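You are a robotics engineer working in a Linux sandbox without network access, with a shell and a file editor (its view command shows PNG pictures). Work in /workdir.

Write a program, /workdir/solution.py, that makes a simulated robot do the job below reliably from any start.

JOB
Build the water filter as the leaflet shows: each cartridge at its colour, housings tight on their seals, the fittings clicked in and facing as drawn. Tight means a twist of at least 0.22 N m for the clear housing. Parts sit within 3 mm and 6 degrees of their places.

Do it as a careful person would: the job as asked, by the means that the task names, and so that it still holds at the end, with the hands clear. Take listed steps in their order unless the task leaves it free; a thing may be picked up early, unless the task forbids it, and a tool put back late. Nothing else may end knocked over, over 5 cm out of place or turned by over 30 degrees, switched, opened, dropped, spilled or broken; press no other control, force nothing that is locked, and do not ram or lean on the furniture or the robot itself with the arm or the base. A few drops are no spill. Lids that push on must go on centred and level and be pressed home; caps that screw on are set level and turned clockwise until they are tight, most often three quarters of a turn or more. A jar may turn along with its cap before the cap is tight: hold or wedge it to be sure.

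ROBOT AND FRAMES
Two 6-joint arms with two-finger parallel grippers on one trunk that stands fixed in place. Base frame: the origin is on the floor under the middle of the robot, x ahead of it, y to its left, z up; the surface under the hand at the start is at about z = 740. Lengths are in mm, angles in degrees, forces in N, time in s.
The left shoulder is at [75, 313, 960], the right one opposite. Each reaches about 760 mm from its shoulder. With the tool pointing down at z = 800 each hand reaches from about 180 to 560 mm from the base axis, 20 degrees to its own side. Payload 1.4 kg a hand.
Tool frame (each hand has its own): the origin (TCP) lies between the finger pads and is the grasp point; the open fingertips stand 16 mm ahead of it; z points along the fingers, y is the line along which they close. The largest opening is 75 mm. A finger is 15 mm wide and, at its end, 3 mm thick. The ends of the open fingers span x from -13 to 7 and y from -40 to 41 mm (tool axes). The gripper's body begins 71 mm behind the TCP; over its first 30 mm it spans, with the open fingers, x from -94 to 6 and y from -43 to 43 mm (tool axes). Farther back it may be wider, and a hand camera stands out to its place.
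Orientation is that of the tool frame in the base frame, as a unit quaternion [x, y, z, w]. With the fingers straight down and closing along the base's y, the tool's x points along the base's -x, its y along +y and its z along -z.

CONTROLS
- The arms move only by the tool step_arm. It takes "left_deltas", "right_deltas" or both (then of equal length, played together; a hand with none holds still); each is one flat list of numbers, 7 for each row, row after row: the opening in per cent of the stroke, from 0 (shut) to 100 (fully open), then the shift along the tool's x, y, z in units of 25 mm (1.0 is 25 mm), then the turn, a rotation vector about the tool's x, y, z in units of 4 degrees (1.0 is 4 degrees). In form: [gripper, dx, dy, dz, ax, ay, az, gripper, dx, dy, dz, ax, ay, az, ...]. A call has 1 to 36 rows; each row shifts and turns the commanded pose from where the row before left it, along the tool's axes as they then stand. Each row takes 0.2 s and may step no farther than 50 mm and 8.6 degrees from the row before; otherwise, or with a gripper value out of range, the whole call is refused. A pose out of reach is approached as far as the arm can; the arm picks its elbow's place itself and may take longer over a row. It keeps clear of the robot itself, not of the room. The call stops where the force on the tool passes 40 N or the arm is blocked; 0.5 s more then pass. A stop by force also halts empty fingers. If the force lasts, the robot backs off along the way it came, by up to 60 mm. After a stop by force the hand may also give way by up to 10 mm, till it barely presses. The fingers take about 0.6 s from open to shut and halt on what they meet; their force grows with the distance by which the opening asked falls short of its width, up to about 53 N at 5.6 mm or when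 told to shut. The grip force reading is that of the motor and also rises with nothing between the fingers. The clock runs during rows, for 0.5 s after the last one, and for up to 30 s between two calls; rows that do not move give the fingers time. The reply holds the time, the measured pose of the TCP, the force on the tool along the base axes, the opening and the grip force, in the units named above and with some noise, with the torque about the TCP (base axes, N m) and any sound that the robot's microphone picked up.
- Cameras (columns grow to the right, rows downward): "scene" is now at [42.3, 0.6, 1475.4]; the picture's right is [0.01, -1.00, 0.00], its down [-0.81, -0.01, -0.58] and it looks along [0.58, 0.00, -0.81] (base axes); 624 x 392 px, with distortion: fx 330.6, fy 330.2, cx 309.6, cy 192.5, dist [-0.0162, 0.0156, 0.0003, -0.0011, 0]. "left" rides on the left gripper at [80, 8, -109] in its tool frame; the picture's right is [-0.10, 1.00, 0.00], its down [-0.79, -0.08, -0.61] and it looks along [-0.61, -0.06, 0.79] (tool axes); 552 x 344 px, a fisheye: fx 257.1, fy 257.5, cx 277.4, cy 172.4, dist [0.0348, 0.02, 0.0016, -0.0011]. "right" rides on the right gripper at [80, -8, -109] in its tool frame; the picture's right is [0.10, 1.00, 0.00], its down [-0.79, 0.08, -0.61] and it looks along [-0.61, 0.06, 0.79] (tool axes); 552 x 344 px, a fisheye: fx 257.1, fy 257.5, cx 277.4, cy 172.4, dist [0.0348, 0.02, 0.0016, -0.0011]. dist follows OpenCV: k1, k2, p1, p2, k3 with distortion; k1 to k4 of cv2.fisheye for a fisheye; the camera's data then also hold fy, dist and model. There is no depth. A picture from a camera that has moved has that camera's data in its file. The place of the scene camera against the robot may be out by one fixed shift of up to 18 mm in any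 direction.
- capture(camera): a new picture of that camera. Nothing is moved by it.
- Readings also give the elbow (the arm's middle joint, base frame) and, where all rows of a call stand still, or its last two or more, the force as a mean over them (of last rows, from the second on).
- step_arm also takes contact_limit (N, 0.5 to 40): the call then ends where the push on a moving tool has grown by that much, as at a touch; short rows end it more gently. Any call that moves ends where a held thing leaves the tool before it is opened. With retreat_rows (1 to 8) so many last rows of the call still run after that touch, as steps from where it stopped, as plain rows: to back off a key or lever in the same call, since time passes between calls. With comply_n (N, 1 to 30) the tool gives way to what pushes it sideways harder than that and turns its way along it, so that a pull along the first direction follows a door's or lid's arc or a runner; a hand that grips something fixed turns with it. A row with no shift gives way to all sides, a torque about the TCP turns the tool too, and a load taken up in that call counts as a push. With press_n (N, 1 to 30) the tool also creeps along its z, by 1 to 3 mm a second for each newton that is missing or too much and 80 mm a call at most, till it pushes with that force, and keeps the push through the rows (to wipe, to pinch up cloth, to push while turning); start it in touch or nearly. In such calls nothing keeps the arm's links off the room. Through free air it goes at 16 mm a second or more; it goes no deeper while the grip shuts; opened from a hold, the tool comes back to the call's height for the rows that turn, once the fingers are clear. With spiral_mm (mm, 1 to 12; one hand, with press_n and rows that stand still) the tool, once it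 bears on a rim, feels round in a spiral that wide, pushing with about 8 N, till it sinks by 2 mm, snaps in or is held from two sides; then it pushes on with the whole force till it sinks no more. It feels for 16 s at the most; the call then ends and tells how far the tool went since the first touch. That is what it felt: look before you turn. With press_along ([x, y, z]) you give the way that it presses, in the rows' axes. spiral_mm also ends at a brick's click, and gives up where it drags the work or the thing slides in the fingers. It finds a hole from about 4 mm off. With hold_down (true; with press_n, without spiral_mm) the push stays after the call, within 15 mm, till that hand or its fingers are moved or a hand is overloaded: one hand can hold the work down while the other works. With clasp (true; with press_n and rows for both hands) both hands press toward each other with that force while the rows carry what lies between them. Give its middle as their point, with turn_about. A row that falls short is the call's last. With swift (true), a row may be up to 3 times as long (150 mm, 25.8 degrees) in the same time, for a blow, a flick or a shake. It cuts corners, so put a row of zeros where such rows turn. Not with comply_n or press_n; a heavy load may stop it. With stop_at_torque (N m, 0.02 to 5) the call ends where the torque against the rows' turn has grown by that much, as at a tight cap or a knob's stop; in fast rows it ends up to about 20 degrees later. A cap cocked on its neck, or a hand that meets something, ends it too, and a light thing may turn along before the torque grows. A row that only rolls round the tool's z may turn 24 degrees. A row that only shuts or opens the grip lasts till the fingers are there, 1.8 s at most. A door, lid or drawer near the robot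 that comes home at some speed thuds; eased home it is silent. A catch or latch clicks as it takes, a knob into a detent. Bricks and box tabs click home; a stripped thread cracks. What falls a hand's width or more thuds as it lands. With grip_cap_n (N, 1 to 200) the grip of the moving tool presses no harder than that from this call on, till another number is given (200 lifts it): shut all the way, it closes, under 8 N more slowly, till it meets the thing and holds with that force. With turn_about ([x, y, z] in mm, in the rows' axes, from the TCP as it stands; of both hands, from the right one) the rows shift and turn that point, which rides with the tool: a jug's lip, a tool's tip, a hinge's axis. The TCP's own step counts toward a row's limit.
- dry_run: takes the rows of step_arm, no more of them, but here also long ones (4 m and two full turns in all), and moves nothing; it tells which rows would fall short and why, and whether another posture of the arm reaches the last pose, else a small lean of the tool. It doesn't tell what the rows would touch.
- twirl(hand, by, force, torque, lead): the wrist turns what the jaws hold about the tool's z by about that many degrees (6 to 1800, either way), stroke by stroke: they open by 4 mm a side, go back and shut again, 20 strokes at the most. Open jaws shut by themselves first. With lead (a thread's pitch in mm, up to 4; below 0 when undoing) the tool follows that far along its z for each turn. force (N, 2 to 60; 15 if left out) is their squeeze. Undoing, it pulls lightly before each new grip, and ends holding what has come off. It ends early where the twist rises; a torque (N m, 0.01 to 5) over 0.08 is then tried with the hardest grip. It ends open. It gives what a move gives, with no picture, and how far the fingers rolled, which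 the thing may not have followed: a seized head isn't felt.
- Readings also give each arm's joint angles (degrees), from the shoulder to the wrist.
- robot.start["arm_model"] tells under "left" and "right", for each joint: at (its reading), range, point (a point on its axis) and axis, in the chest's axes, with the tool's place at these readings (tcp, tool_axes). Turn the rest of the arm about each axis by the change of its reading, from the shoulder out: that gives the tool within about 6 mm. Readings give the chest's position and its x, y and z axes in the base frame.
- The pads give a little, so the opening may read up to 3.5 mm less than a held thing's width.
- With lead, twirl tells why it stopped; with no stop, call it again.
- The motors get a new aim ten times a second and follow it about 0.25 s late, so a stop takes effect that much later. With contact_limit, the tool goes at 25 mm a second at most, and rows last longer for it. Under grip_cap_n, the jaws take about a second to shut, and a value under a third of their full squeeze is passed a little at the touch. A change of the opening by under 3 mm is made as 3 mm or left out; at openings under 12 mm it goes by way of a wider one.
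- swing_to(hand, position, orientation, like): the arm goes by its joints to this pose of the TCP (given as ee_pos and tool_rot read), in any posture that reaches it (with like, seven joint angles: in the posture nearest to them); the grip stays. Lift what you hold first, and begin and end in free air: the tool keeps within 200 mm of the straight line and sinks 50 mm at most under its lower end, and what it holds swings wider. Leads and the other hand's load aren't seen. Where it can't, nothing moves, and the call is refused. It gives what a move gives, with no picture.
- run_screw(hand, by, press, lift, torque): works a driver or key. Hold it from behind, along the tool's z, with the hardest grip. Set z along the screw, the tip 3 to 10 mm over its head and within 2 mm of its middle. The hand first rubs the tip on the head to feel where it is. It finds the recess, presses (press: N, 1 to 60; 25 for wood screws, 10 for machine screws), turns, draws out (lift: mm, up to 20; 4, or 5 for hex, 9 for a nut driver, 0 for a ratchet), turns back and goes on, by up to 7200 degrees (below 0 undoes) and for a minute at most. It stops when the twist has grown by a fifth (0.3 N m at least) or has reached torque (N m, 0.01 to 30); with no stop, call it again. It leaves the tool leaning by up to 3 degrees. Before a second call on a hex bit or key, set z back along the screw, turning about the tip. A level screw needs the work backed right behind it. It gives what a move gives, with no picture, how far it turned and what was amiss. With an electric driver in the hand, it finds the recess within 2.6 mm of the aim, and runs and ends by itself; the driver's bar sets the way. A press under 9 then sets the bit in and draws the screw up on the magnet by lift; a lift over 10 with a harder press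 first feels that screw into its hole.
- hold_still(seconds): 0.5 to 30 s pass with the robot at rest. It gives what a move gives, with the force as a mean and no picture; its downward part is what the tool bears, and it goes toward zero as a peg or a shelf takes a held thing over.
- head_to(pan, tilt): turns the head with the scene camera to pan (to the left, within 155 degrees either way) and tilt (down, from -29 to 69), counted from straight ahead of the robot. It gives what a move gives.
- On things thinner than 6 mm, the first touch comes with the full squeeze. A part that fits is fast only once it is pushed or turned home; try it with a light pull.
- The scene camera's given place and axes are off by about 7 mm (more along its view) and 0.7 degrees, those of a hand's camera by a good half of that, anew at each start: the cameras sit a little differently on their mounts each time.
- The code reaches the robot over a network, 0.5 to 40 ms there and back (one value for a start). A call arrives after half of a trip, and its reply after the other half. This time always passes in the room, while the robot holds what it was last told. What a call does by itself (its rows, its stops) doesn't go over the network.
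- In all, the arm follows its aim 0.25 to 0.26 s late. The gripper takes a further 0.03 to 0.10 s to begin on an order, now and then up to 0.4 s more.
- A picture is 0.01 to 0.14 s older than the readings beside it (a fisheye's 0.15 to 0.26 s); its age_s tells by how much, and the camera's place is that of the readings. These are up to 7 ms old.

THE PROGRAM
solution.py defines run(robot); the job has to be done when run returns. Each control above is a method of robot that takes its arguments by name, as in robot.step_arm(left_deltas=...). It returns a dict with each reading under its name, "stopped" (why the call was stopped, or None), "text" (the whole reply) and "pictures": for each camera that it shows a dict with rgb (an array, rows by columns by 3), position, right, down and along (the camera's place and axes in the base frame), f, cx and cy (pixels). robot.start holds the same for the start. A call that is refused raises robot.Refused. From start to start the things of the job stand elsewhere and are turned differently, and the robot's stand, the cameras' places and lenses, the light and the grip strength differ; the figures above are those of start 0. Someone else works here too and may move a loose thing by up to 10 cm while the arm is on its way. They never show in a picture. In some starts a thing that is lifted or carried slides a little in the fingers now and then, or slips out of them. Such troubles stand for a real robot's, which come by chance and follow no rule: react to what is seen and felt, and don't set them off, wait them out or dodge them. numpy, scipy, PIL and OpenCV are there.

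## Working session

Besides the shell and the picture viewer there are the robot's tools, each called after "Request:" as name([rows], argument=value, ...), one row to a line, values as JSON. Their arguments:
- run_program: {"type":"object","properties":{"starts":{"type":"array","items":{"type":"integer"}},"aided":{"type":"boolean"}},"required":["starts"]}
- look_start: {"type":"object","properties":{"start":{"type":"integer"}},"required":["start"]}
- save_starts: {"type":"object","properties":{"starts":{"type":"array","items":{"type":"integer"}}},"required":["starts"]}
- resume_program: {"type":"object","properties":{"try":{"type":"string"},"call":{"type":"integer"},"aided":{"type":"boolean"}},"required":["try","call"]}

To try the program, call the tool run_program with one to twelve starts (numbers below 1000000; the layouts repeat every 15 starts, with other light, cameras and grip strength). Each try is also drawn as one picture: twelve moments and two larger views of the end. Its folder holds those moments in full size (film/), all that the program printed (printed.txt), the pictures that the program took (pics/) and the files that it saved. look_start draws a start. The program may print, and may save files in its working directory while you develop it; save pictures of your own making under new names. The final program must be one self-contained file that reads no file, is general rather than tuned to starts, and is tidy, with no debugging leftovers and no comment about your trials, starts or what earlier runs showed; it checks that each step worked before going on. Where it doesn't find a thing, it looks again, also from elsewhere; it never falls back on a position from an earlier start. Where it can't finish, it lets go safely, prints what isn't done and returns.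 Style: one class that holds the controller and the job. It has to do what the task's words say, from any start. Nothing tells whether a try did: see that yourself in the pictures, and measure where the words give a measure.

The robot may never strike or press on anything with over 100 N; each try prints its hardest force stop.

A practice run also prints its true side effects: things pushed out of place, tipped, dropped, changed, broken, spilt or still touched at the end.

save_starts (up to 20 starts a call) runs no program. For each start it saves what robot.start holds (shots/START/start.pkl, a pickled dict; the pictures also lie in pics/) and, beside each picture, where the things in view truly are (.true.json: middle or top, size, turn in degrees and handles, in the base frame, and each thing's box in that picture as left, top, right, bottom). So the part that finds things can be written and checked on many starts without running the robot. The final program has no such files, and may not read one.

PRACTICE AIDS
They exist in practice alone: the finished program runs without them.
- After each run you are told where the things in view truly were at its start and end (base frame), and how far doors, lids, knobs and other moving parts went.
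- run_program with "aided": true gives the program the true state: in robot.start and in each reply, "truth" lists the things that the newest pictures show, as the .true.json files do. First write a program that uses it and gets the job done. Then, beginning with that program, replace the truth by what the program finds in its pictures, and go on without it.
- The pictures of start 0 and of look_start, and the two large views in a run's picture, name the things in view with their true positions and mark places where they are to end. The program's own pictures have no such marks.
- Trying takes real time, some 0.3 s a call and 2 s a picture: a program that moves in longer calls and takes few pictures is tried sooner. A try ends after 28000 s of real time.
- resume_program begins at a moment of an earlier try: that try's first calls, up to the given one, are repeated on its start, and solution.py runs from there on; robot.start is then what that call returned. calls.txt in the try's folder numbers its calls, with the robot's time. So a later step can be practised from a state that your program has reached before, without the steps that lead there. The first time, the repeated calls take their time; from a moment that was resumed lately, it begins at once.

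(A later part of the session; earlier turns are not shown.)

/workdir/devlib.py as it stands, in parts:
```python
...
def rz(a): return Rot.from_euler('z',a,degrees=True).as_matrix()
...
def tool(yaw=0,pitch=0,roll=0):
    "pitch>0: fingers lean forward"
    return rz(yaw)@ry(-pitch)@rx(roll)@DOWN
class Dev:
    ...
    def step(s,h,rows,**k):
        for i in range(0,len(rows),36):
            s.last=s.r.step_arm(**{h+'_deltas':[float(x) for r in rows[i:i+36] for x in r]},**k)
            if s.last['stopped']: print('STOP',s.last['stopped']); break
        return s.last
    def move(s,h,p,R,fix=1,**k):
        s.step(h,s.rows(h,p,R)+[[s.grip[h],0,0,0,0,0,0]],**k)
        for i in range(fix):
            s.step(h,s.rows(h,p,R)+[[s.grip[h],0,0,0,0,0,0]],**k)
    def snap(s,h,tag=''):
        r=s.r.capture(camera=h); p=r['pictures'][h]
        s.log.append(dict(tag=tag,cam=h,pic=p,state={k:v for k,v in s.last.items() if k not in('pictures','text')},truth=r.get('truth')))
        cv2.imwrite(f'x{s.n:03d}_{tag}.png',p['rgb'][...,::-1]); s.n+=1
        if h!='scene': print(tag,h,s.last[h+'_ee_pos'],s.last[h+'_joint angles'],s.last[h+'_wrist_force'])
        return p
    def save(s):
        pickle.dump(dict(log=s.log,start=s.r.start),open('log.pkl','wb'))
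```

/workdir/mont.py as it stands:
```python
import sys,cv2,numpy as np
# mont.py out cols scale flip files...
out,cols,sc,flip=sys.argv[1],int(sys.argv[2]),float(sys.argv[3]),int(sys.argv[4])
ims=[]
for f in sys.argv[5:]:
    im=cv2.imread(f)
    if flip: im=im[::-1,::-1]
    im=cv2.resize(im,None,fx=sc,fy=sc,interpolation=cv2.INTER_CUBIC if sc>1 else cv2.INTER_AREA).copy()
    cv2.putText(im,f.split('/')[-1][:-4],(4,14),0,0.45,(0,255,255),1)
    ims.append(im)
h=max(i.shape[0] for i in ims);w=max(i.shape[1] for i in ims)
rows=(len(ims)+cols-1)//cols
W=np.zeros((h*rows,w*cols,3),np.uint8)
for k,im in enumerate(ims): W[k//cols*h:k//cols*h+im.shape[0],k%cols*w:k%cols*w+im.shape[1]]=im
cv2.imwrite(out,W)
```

View /workdir/tmp/a.png

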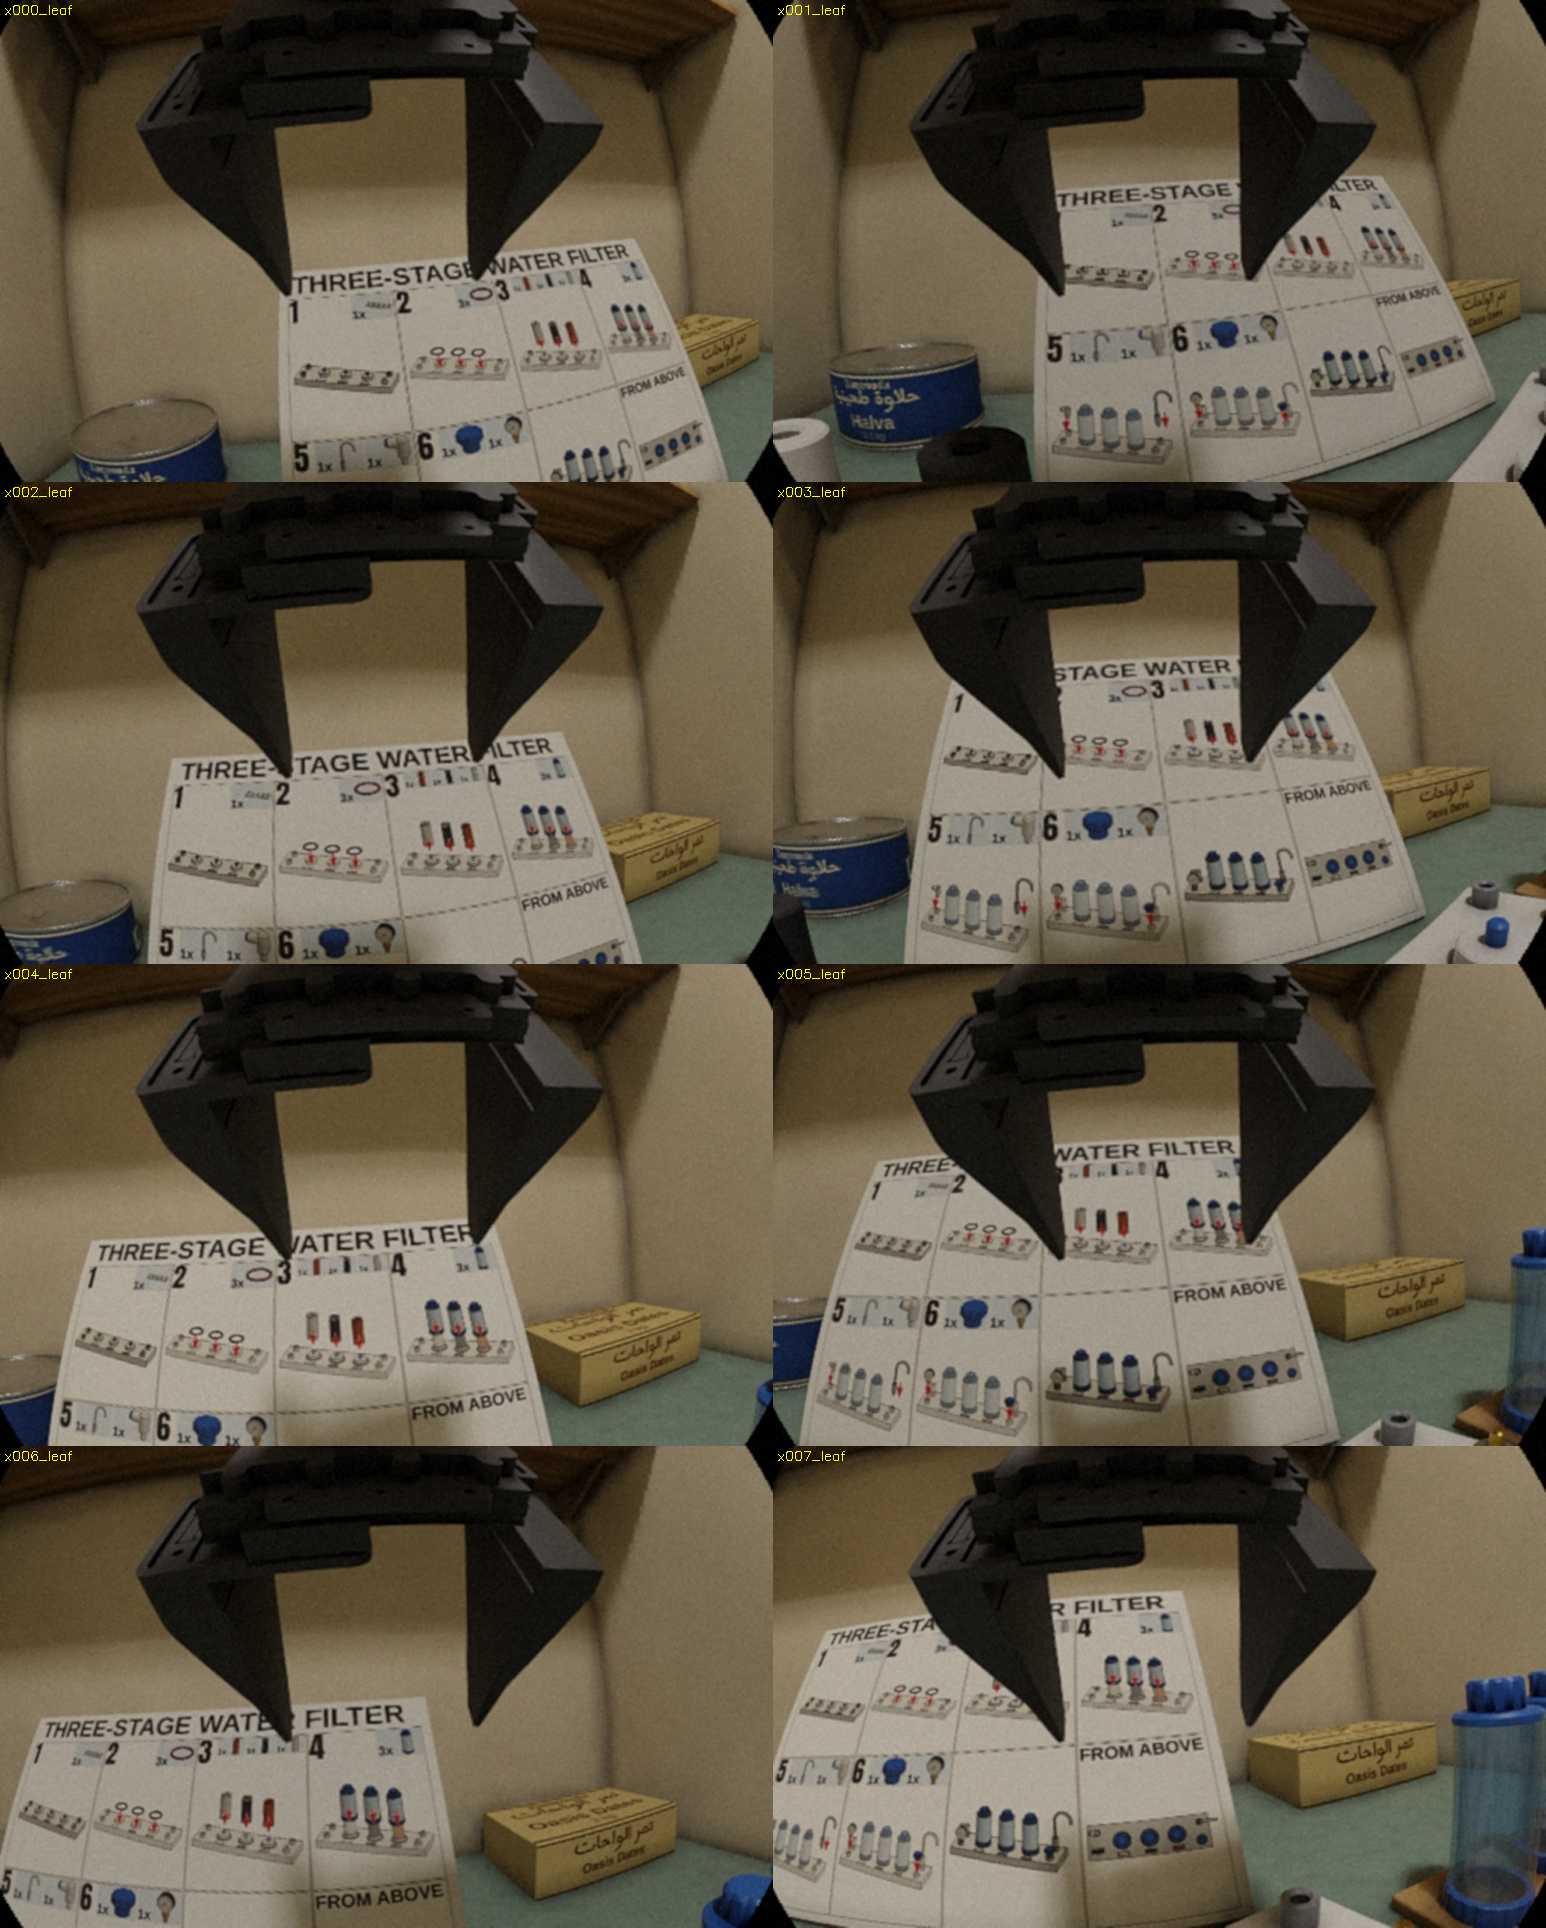

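```bash
cd /workdir; R=runs/004_start0; python3 mont.py tmp/a.png 2 1.5 1 $R/x01[0-5]*.png;  python3 mont.py tmp/b.png 2 1.5 1 $R/x01[78]*.png $R/x02[0134]*.png; python3 -c "
import cv2
im=cv2.imread('$R/x007_leaf.png')[::-1,::-1]
cv2.imwrite('tmp/c.png',cv2.resize(im[220:330,50:340],None,fx=5.5,fy=5.5,interpolation=cv2.INTER_CUBIC))"
```

```text
(no output)
```

View /workdir/tmp/a.png

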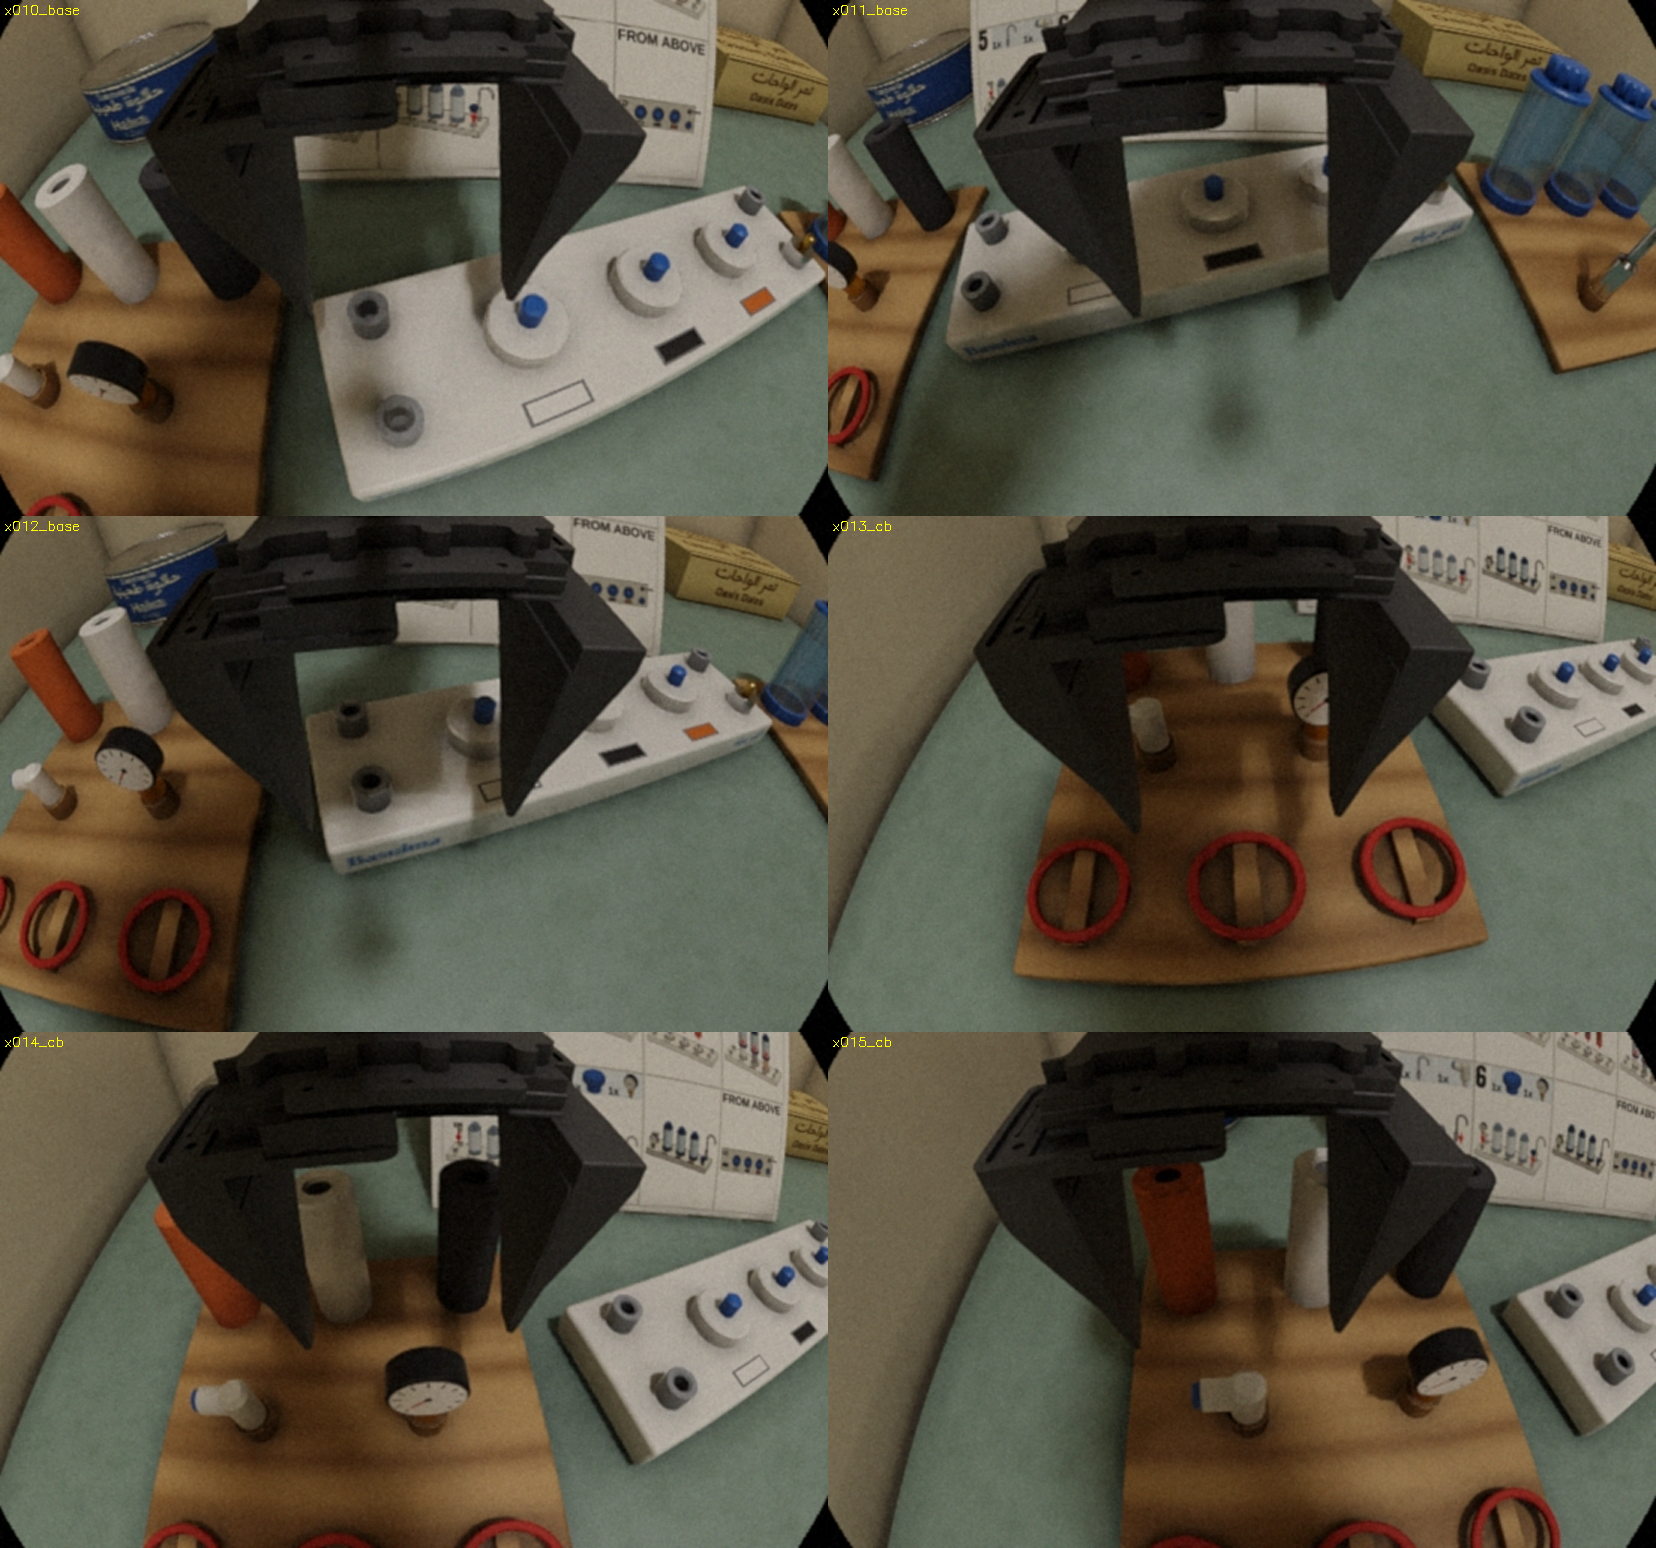

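View /workdir/tmp/b.png

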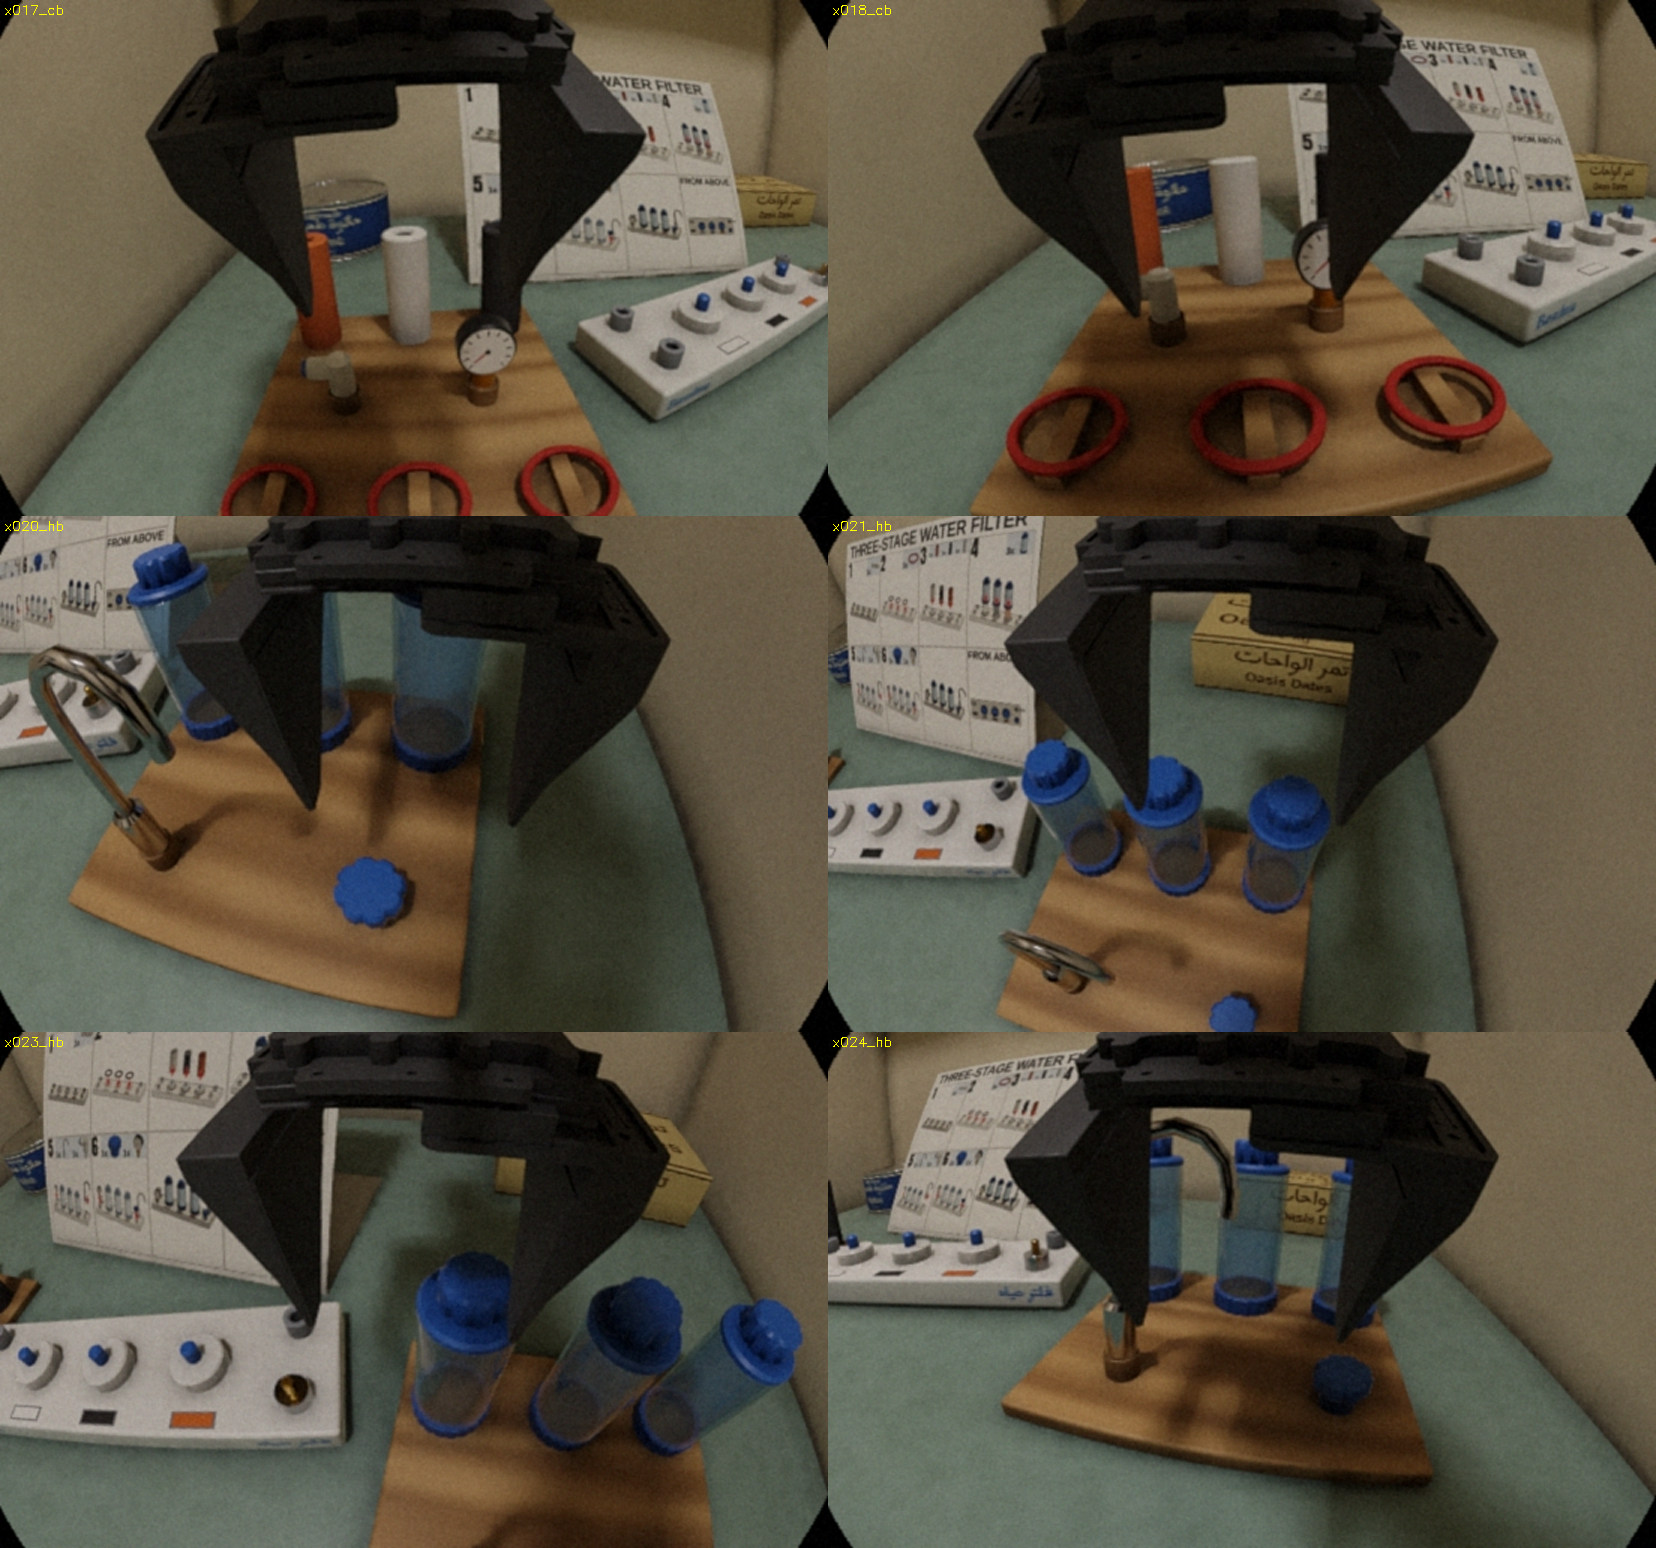

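View /workdir/tmp/c.png

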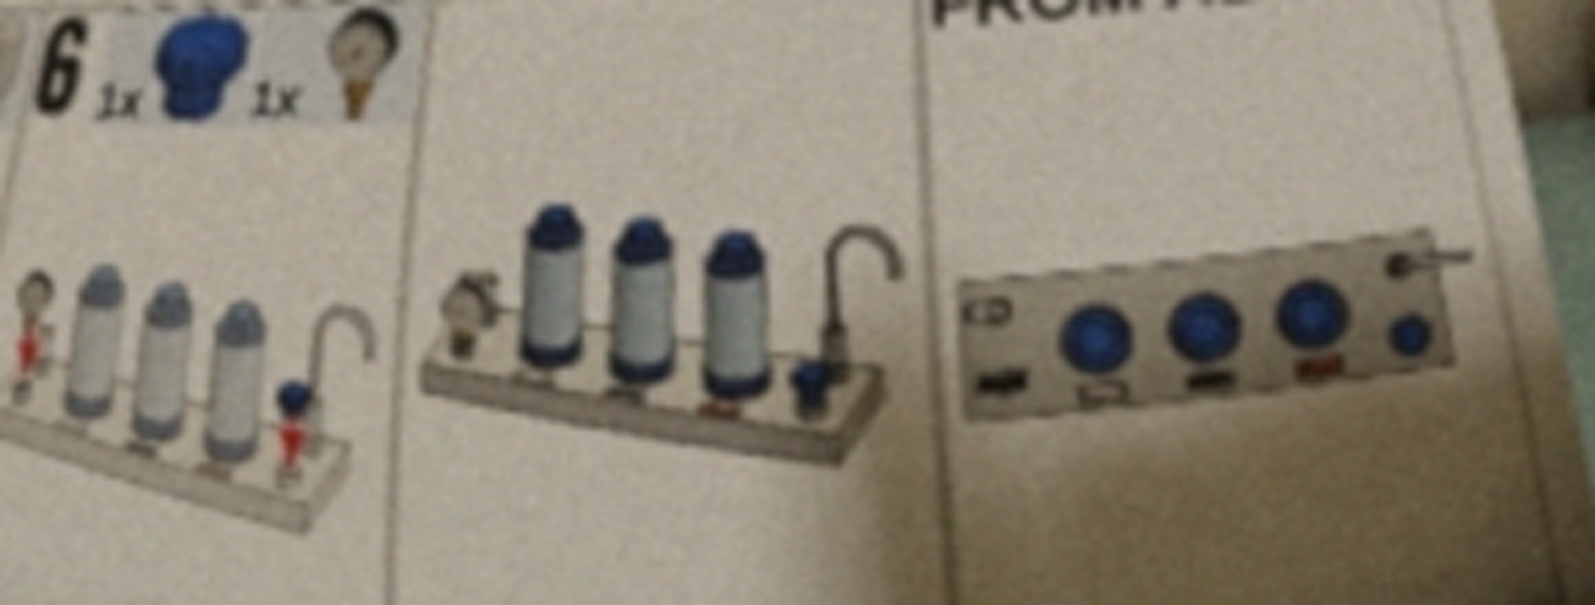

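```bash
cd /workdir; cat > kin.py <<'EOF'
import numpy as np, pickle
from scipy.spatial.transform import Rotation as Rot
from scipy.optimize import least_squares
from devlib import *
J=[0,1,3,4,5,6]
def rod(a,t):
    K=np.array([[0,-a[2],a[1]],[a[2],0,-a[0]],[-a[1],a[0],0]])
    return np.eye(3)+np.sin(t)*K+(1-np.cos(t))*K@K
class Kin:
    def __init__(s,start,h):
        m=start['arm_model'][h]
        s.at=np.array(m['at'])[J]; s.rng=np.array(m['range'])[J]
        s.pt=np.array(m['point'])[J]+start['chest position']; s.ax=np.array(m['axis'])[J]; s.ax/=np.linalg.norm(s.ax,axis=1)[:,None]
        s.tcp=np.array(m['tcp'])+start['chest position']; s.R0=Rot.from_matrix(np.array(m['tool_axes']).T).as_matrix()
    def fk(s,q,full=False):
        R=np.eye(3); t=np.zeros(3); P=[];A=[]
        for i in range(6):
            P.append(R@s.pt[i]+t); A.append(R@s.ax[i])
            Ri=rod(s.ax[i],np.radians(q[i]-s.at[i]))
            t=t+R@(s.pt[i]-Ri@s.pt[i]); R=R@Ri
        if full: return R@s.tcp+t,R@s.R0,np.array(P),np.array(A)
        return R@s.tcp+t,R@s.R0
    def ik(s,p,R,q=None,it=60):
        q=np.array([0,35,70,40,90,0.]) if q is None else np.array(q,float)
        for _ in range(it):
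            p0,R0,P,A=s.fk(q,True)
            e=np.r_[p-p0,200*Rot.from_matrix(R@R0.T).as_rotvec()]
            if np.linalg.norm(e)<0.02: break
            Jm=np.c_[np.cross(A,p0-P),200*A].T
            dq=np.degrees(np.linalg.solve(Jm.T@Jm+25*np.eye(6),Jm.T@e))
            q=np.clip(q+dq*min(1,20/np.abs(dq).max()),s.rng[:,0],s.rng[:,1])
        return q,np.linalg.norm(e)
EOF
python3 -c "
from kin import *
L=pickle.load(open('runs/004_start0/log.pkl','rb'))
K={h:Kin(L['start'],h) for h in('left','right')}
for e in L['log'][::3]:
    h=e['cam'];st=e['state'];q=np.array(st[h+'_joint angles'])[J]
    p,R=K[h].fk(q); Rr=Rot.from_quat(st[h+'_tool_rot']).as_matrix()
    pic=e['pic'];C=np.array([pic['right'],pic['down'],pic['along']]).T
    print(h,(p-st[h+'_ee_pos']).round(2),np.degrees(Rot.from_matrix(R@Rr.T).as_rotvec()).round(2),(Rr.T@(pic['position']-st[h+'_ee_pos'])).round(2),(Rr.T@C).round(4)[:,2])
k=K['left']
print('max radial reach (from joint 1 axis) per z and pitch')
for z in (775,800,830,870,900,950,1000,1030):
    out=[]
    for pitch in (0,5,10,15,20,30,45,60):
        best=0;q=None
        for r in range(350,800,5):
            q,e=k.ik(np.array([60+r,300,z]),tool(0,pitch),q)
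            if e<0.5 and q[3]<85 and q[2]>15: best=r
            elif best: break
        out.append(best)
    print(z,out)
for s in range(15):
    import json
    T={t['name']:t for t in json.load(open(f'shots/{s}/pics/000_scene.true.json'))['things']}
    b=T['filter base'];c=np.array(b['centre'][:2]);u=np.array([np.cos(np.radians(b['yaw'])),np.sin(np.radians(b['yaw']))])
    print(s,[int(np.linalg.norm(c+u*d-[60,300])) for d in(-80,0,80)],[int(np.linalg.norm(c+u*d-[60,-300])) for d in(-80,0,80)])
"
```

```text
left [ 0.17  0.18 -0.04] [ 0.04 -0.01 -0.02] [  79.71    8.51 -109.84] [-0.6083 -0.0601  0.7915]
left [-0.34  0.27 -0.67] [0.15 0.01 0.05] [  79.9     8.18 -110.12] [-0.6094 -0.0581  0.7907]
left [ 0.03  0.14 -0.44] [ 0.06 -0.05 -0.04] [  79.81    8.21 -109.94] [-0.6089 -0.0596  0.7911]
left [ 0.06  0.02 -0.36] [-0.01  0.02 -0.09] [  80.39    8.65 -110.05] [-0.6078 -0.0599  0.7918]
left [ 0.07  0.1  -0.34] [ 0.05 -0.03 -0.04] [  80.31    8.34 -110.06] [-0.6086 -0.0582  0.7913]
left [ 0.11 -0.11  0.05] [-0.03 -0.01  0.06] [  80.47    8.58 -109.84] [-0.6084 -0.0586  0.7914]
left [ 0.04 -0.1  -0.3 ] [-0.06 -0.06  0.  ] [  80.1     8.37 -109.89] [-0.6092 -0.0591  0.7908]
right [-0.14 -0.35 -0.37] [-0.09  0.09  0.05] [  79.35   -8.74 -109.14] [-0.6081  0.0598  0.7916]
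right [ 0.11 -0.26 -0.06] [ 0.04  0.04 -0.05] [  79.88   -8.75 -109.35] [-0.6077  0.0604  0.7918]
max radial reach (from joint 1 axis) per z and pitch
775 [485, 510, 530, 550, 570, 615, 670, 720]
800 [485, 505, 525, 545, 570, 610, 670, 720]
830 [475, 500, 520, 540, 565, 605, 670, 720]
870 [460, 485, 510, 530, 550, 595, 660, 715]
900 [445, 475, 500, 520, 540, 585, 655, 710]
950 [405, 440, 470, 495, 520, 565, 635, 700]
1000 [0, 380, 425, 460, 490, 540, 615, 680]
1030 [0, 0, 380, 425, 465, 520, 595, 665]
0 [461, 509, 565] [608, 568, 538]
1 [481, 521, 570] [593, 545, 505]
2 [515, 531, 559] [616, 551, 492]
3 [476, 512, 558] [568, 512, 464]
4 [526, 556, 595] [619, 565, 519]
5 [512, 553, 602] [599, 554, 518]
6 [499, 541, 591] [591, 544, 507]
7 [494, 540, 594] [587, 546, 513]
8 [465, 500, 543] [584, 528, 478]
9 [476, 520, 572] [576, 529, 491]
10 [477, 508, 549] [592, 534, 483]
11 [492, 538, 592] [579, 536, 502]
12 [488, 531, 583] [582, 536, 499]
13 [458, 498, 546] [606, 557, 515]
14 [499, 534, 577] [614, 563, 520]
```

```bash
cd /workdir; cat > geo.py <<'EOF'
import numpy as np, cv2, pickle
from scipy.spatial.transform import Rotation as Rot
from scipy.optimize import least_squares
from scipy import ndimage
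from devlib import *
def proj_cam(p,X):
    X=np.asarray(X,float); d=p['dist']
    if p['model']=='fisheye':
        r=np.hypot(X[...,0],X[...,1])+1e-12; t=np.arctan2(r,X[...,2]); t2=t*t
        k=t*(1+t2*(d[0]+t2*(d[1]+t2*(d[2]+t2*d[3]))))/r
        x,y=X[...,0]*k,X[...,1]*k
    else:
        a,b=X[...,0]/X[...,2],X[...,1]/X[...,2]; r2=a*a+b*b
        k=1+r2*(d[0]+r2*(d[1]+r2*d[4]))
        x=a*k+2*d[2]*a*b+d[3]*(r2+2*a*a); y=b*k+d[2]*(r2+2*b*b)+2*d[3]*a*b
    return np.stack([p['f']*x+p['cx'],p['fy']*y+p['cy']],-1)
def campose(p):
    return np.array(p['position'],float),Rot.from_matrix(np.array([p['right'],p['down'],p['along']]).T).as_matrix()
def proj(p,X,pose=None):
    c,R=pose or campose(p)
    return proj_cam(p,(np.asarray(X)-c)@R)
def circ(c,r,n=48,a0=0,a1=360):
    a=np.radians(np.linspace(a0,a1,n)); return np.array(c)+r*np.c_[np.cos(a),np.sin(a),0*a]
def line(a,b,n=30): return np.linspace(a,b,n)
def overlay(p,curves,pose,sc=3,box=None,flip=True,gain=1.0):
    im=cv2.resize(np.clip(p['rgb'][...,::-1]*gain,0,255).astype(np.uint8),None,fx=sc,fy=sc,interpolation=cv2.INTER_CUBIC).copy()
    for c in curves:
        uv=(proj(p,c,pose)+0.5)*sc-0.5
        for q in uv:
            if np.all(np.abs(q)<1e4): cv2.circle(im,(int(round(q[0]*16)),int(round(q[1]*16))),12,(0,255,0),-1,cv2.LINE_AA,4)
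    if flip: im=im[::-1,::-1]
    if box: im=im[box[1]*sc:box[3]*sc,box[0]*sc:box[2]*sc]
    return im
EOF
cat > t1.py <<'EOF'
from geo import *
L=pickle.load(open('runs/004_start0/log.pkl','rb'))['log']
# points read from the 1.5x flipped montages: (tile origin, {name:(x,y)})
def un(o,xy): return np.array([551-((xy[0]-o[0]+.5)/1.5-.5),343-((xy[1]-o[1]+.5)/1.5-.5)])
obs={10:((0,0),dict(BL=(312,301),FL=(354,497),BR=(746,184),s1=(533,302),s2=(658,260),s3=(738,230),t1=(559,403),t2=(680,345),t3=(757,301),e=(368,307),g=(399,420),sp=(752,194))),
11:((828,0),dict(FL=(947,340),FR=(1472,211),s2=(1213,179),t2=(1234,256),e=(989,219),g=(977,286))),
12:((0,516),dict(BL=(307,716),FL=(333,857),FR=(771,718),s1=(484,702),s3=(678,669),t2=(622,755),t3=(700,731),e=(350,711),g=(370,780),sp=(700,653))),
14:((0,1032),dict(BL=(562,1308),FL=(640,1460),e=(626,1307),g=(679,1383),s1=(735,1298),s2=(787,1270),t1=(751,1370),t2=(804,1332))),
23:((0,1032),dict(BR=(341,1302),FR=(346,1435),s1=(25,1349),s2=(95,1351),s3=(189,1347),t1=(25,1413),t2=(98,1417),t3=(192,1419))),
17:((0,0),dict(BL=(577,322),FL=(657,393),e=(622,310),g=(671,346),s1=(703,296),s2=(749,281),t1=(734,344),t2=(776,320))),
}
c0=np.array([506,53,740.]);R0=rz(-78)
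def model(g):
    H,D,ty,sx,sy,sh,ny=g
    return dict(BL=(-190,55,H),FL=(-190,-55,H),BR=(190,55,H),FR=(190,-55,H),s1=(-D,ny,60),s2=(0,ny,60),s3=(D,ny,60),t1=(-D,ty,H),t2=(0,ty,H),t3=(D,ty,H),e=(-sx,sy,sh),g=(-sx,-sy,sh),sp=(sx,sy,sh))
def pose(k,x):
    c,R=campose(L[k]['pic']); return c+x[:3],Rot.from_rotvec(np.radians(x[3:])).as_matrix()@R
def res(x):
    M=model(x[:7]);out=[]
    for i,(k,(o,pts)) in enumerate(obs.items()):
        for n,xy in pts.items():
            out+=list(proj(L[k]['pic'],c0+R0@M[n],pose(k,x[7+6*i:13+6*i]))-un(o,xy))
    return np.array(out)
s=least_squares(res,np.r_[30,80,-40,160,28,44,0,np.zeros(6*len(obs))],loss='soft_l1')
print(s.x[:7].round(1),np.std(s.fun)); print(s.x[7:].reshape(-1,6).round(1))
EOF
python3 t1.py
```

```text
[ 33.2  84.1 -42.9 160.5  29.9  50.    0.7] 1.1271872144682722
[[ -5.3  -9.    1.1   2.   -3.3   0.7]
 [ -5.8  -5.    0.7   0.2  -2.6   0.5]
 [ -3.7  -4.3   0.2   1.1  -3.    0.4]
 [  0.1  -9.9   7.3   2.8  -1.6   1.1]
 [-12.4   6.   -1.4  -1.4  -3.7  -0.1]
 [-16.7 -10.3  12.2   2.3  -2.1   2.9]]
```

```bash
cd /workdir; cat > solution.py <<'EOF'
import sys; sys.path.insert(0,'/workdir')
from devlib import *
import json,os
def run(robot):
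    d=Dev(robot)
    T={t['name']:t for t in robot.start['truth']}
    b=T['filter base']; c=np.array([*b['centre'][:2],740]); Rb=rz(b['yaw'])
    rng=np.random.default_rng(1)
    try:
        for h,sg in (('left',1),('right',-1)):
            p,R=d.pose(h); d.move(h,[p[0],p[1],980],R,0)
            d.move(h,[260,sg*460,980],tool(0,0),0)
        d.snap('scene','scene')
        for h,sg in (('left',1),('right',-1)):
            d.move(h,[330,sg*150,980],tool(-sg*20,15),0)
            for i in range(22):
                u=-sg*rng.uniform(-90,170); v=rng.uniform(-60,0); z=rng.uniform(85,170) if i%3 else rng.uniform(85,95)
                p=c+Rb@[u,v,z]
                az=np.degrees(np.arctan2(p[1]-sg*300,p[0]-60)); r=np.hypot(p[1]-sg*300,p[0]-60)
                need=max(0,(r-430)/4+(z-60)/10)
                R=tool(az*rng.uniform(0.2,1.0),need+rng.uniform(0,15),rng.uniform(-8,8))
                d.move(h,p,R,0); d.step(h,[[100,0,0,0,0,0,0]]); d.snap(h,h[0])
            d.move(h,[330,sg*150,980],tool(-sg*20,15),0)
            d.move(h,[260,sg*460,980],tool(0,0),0)
    finally: d.save()
EOF
```

```text
(no output)
```

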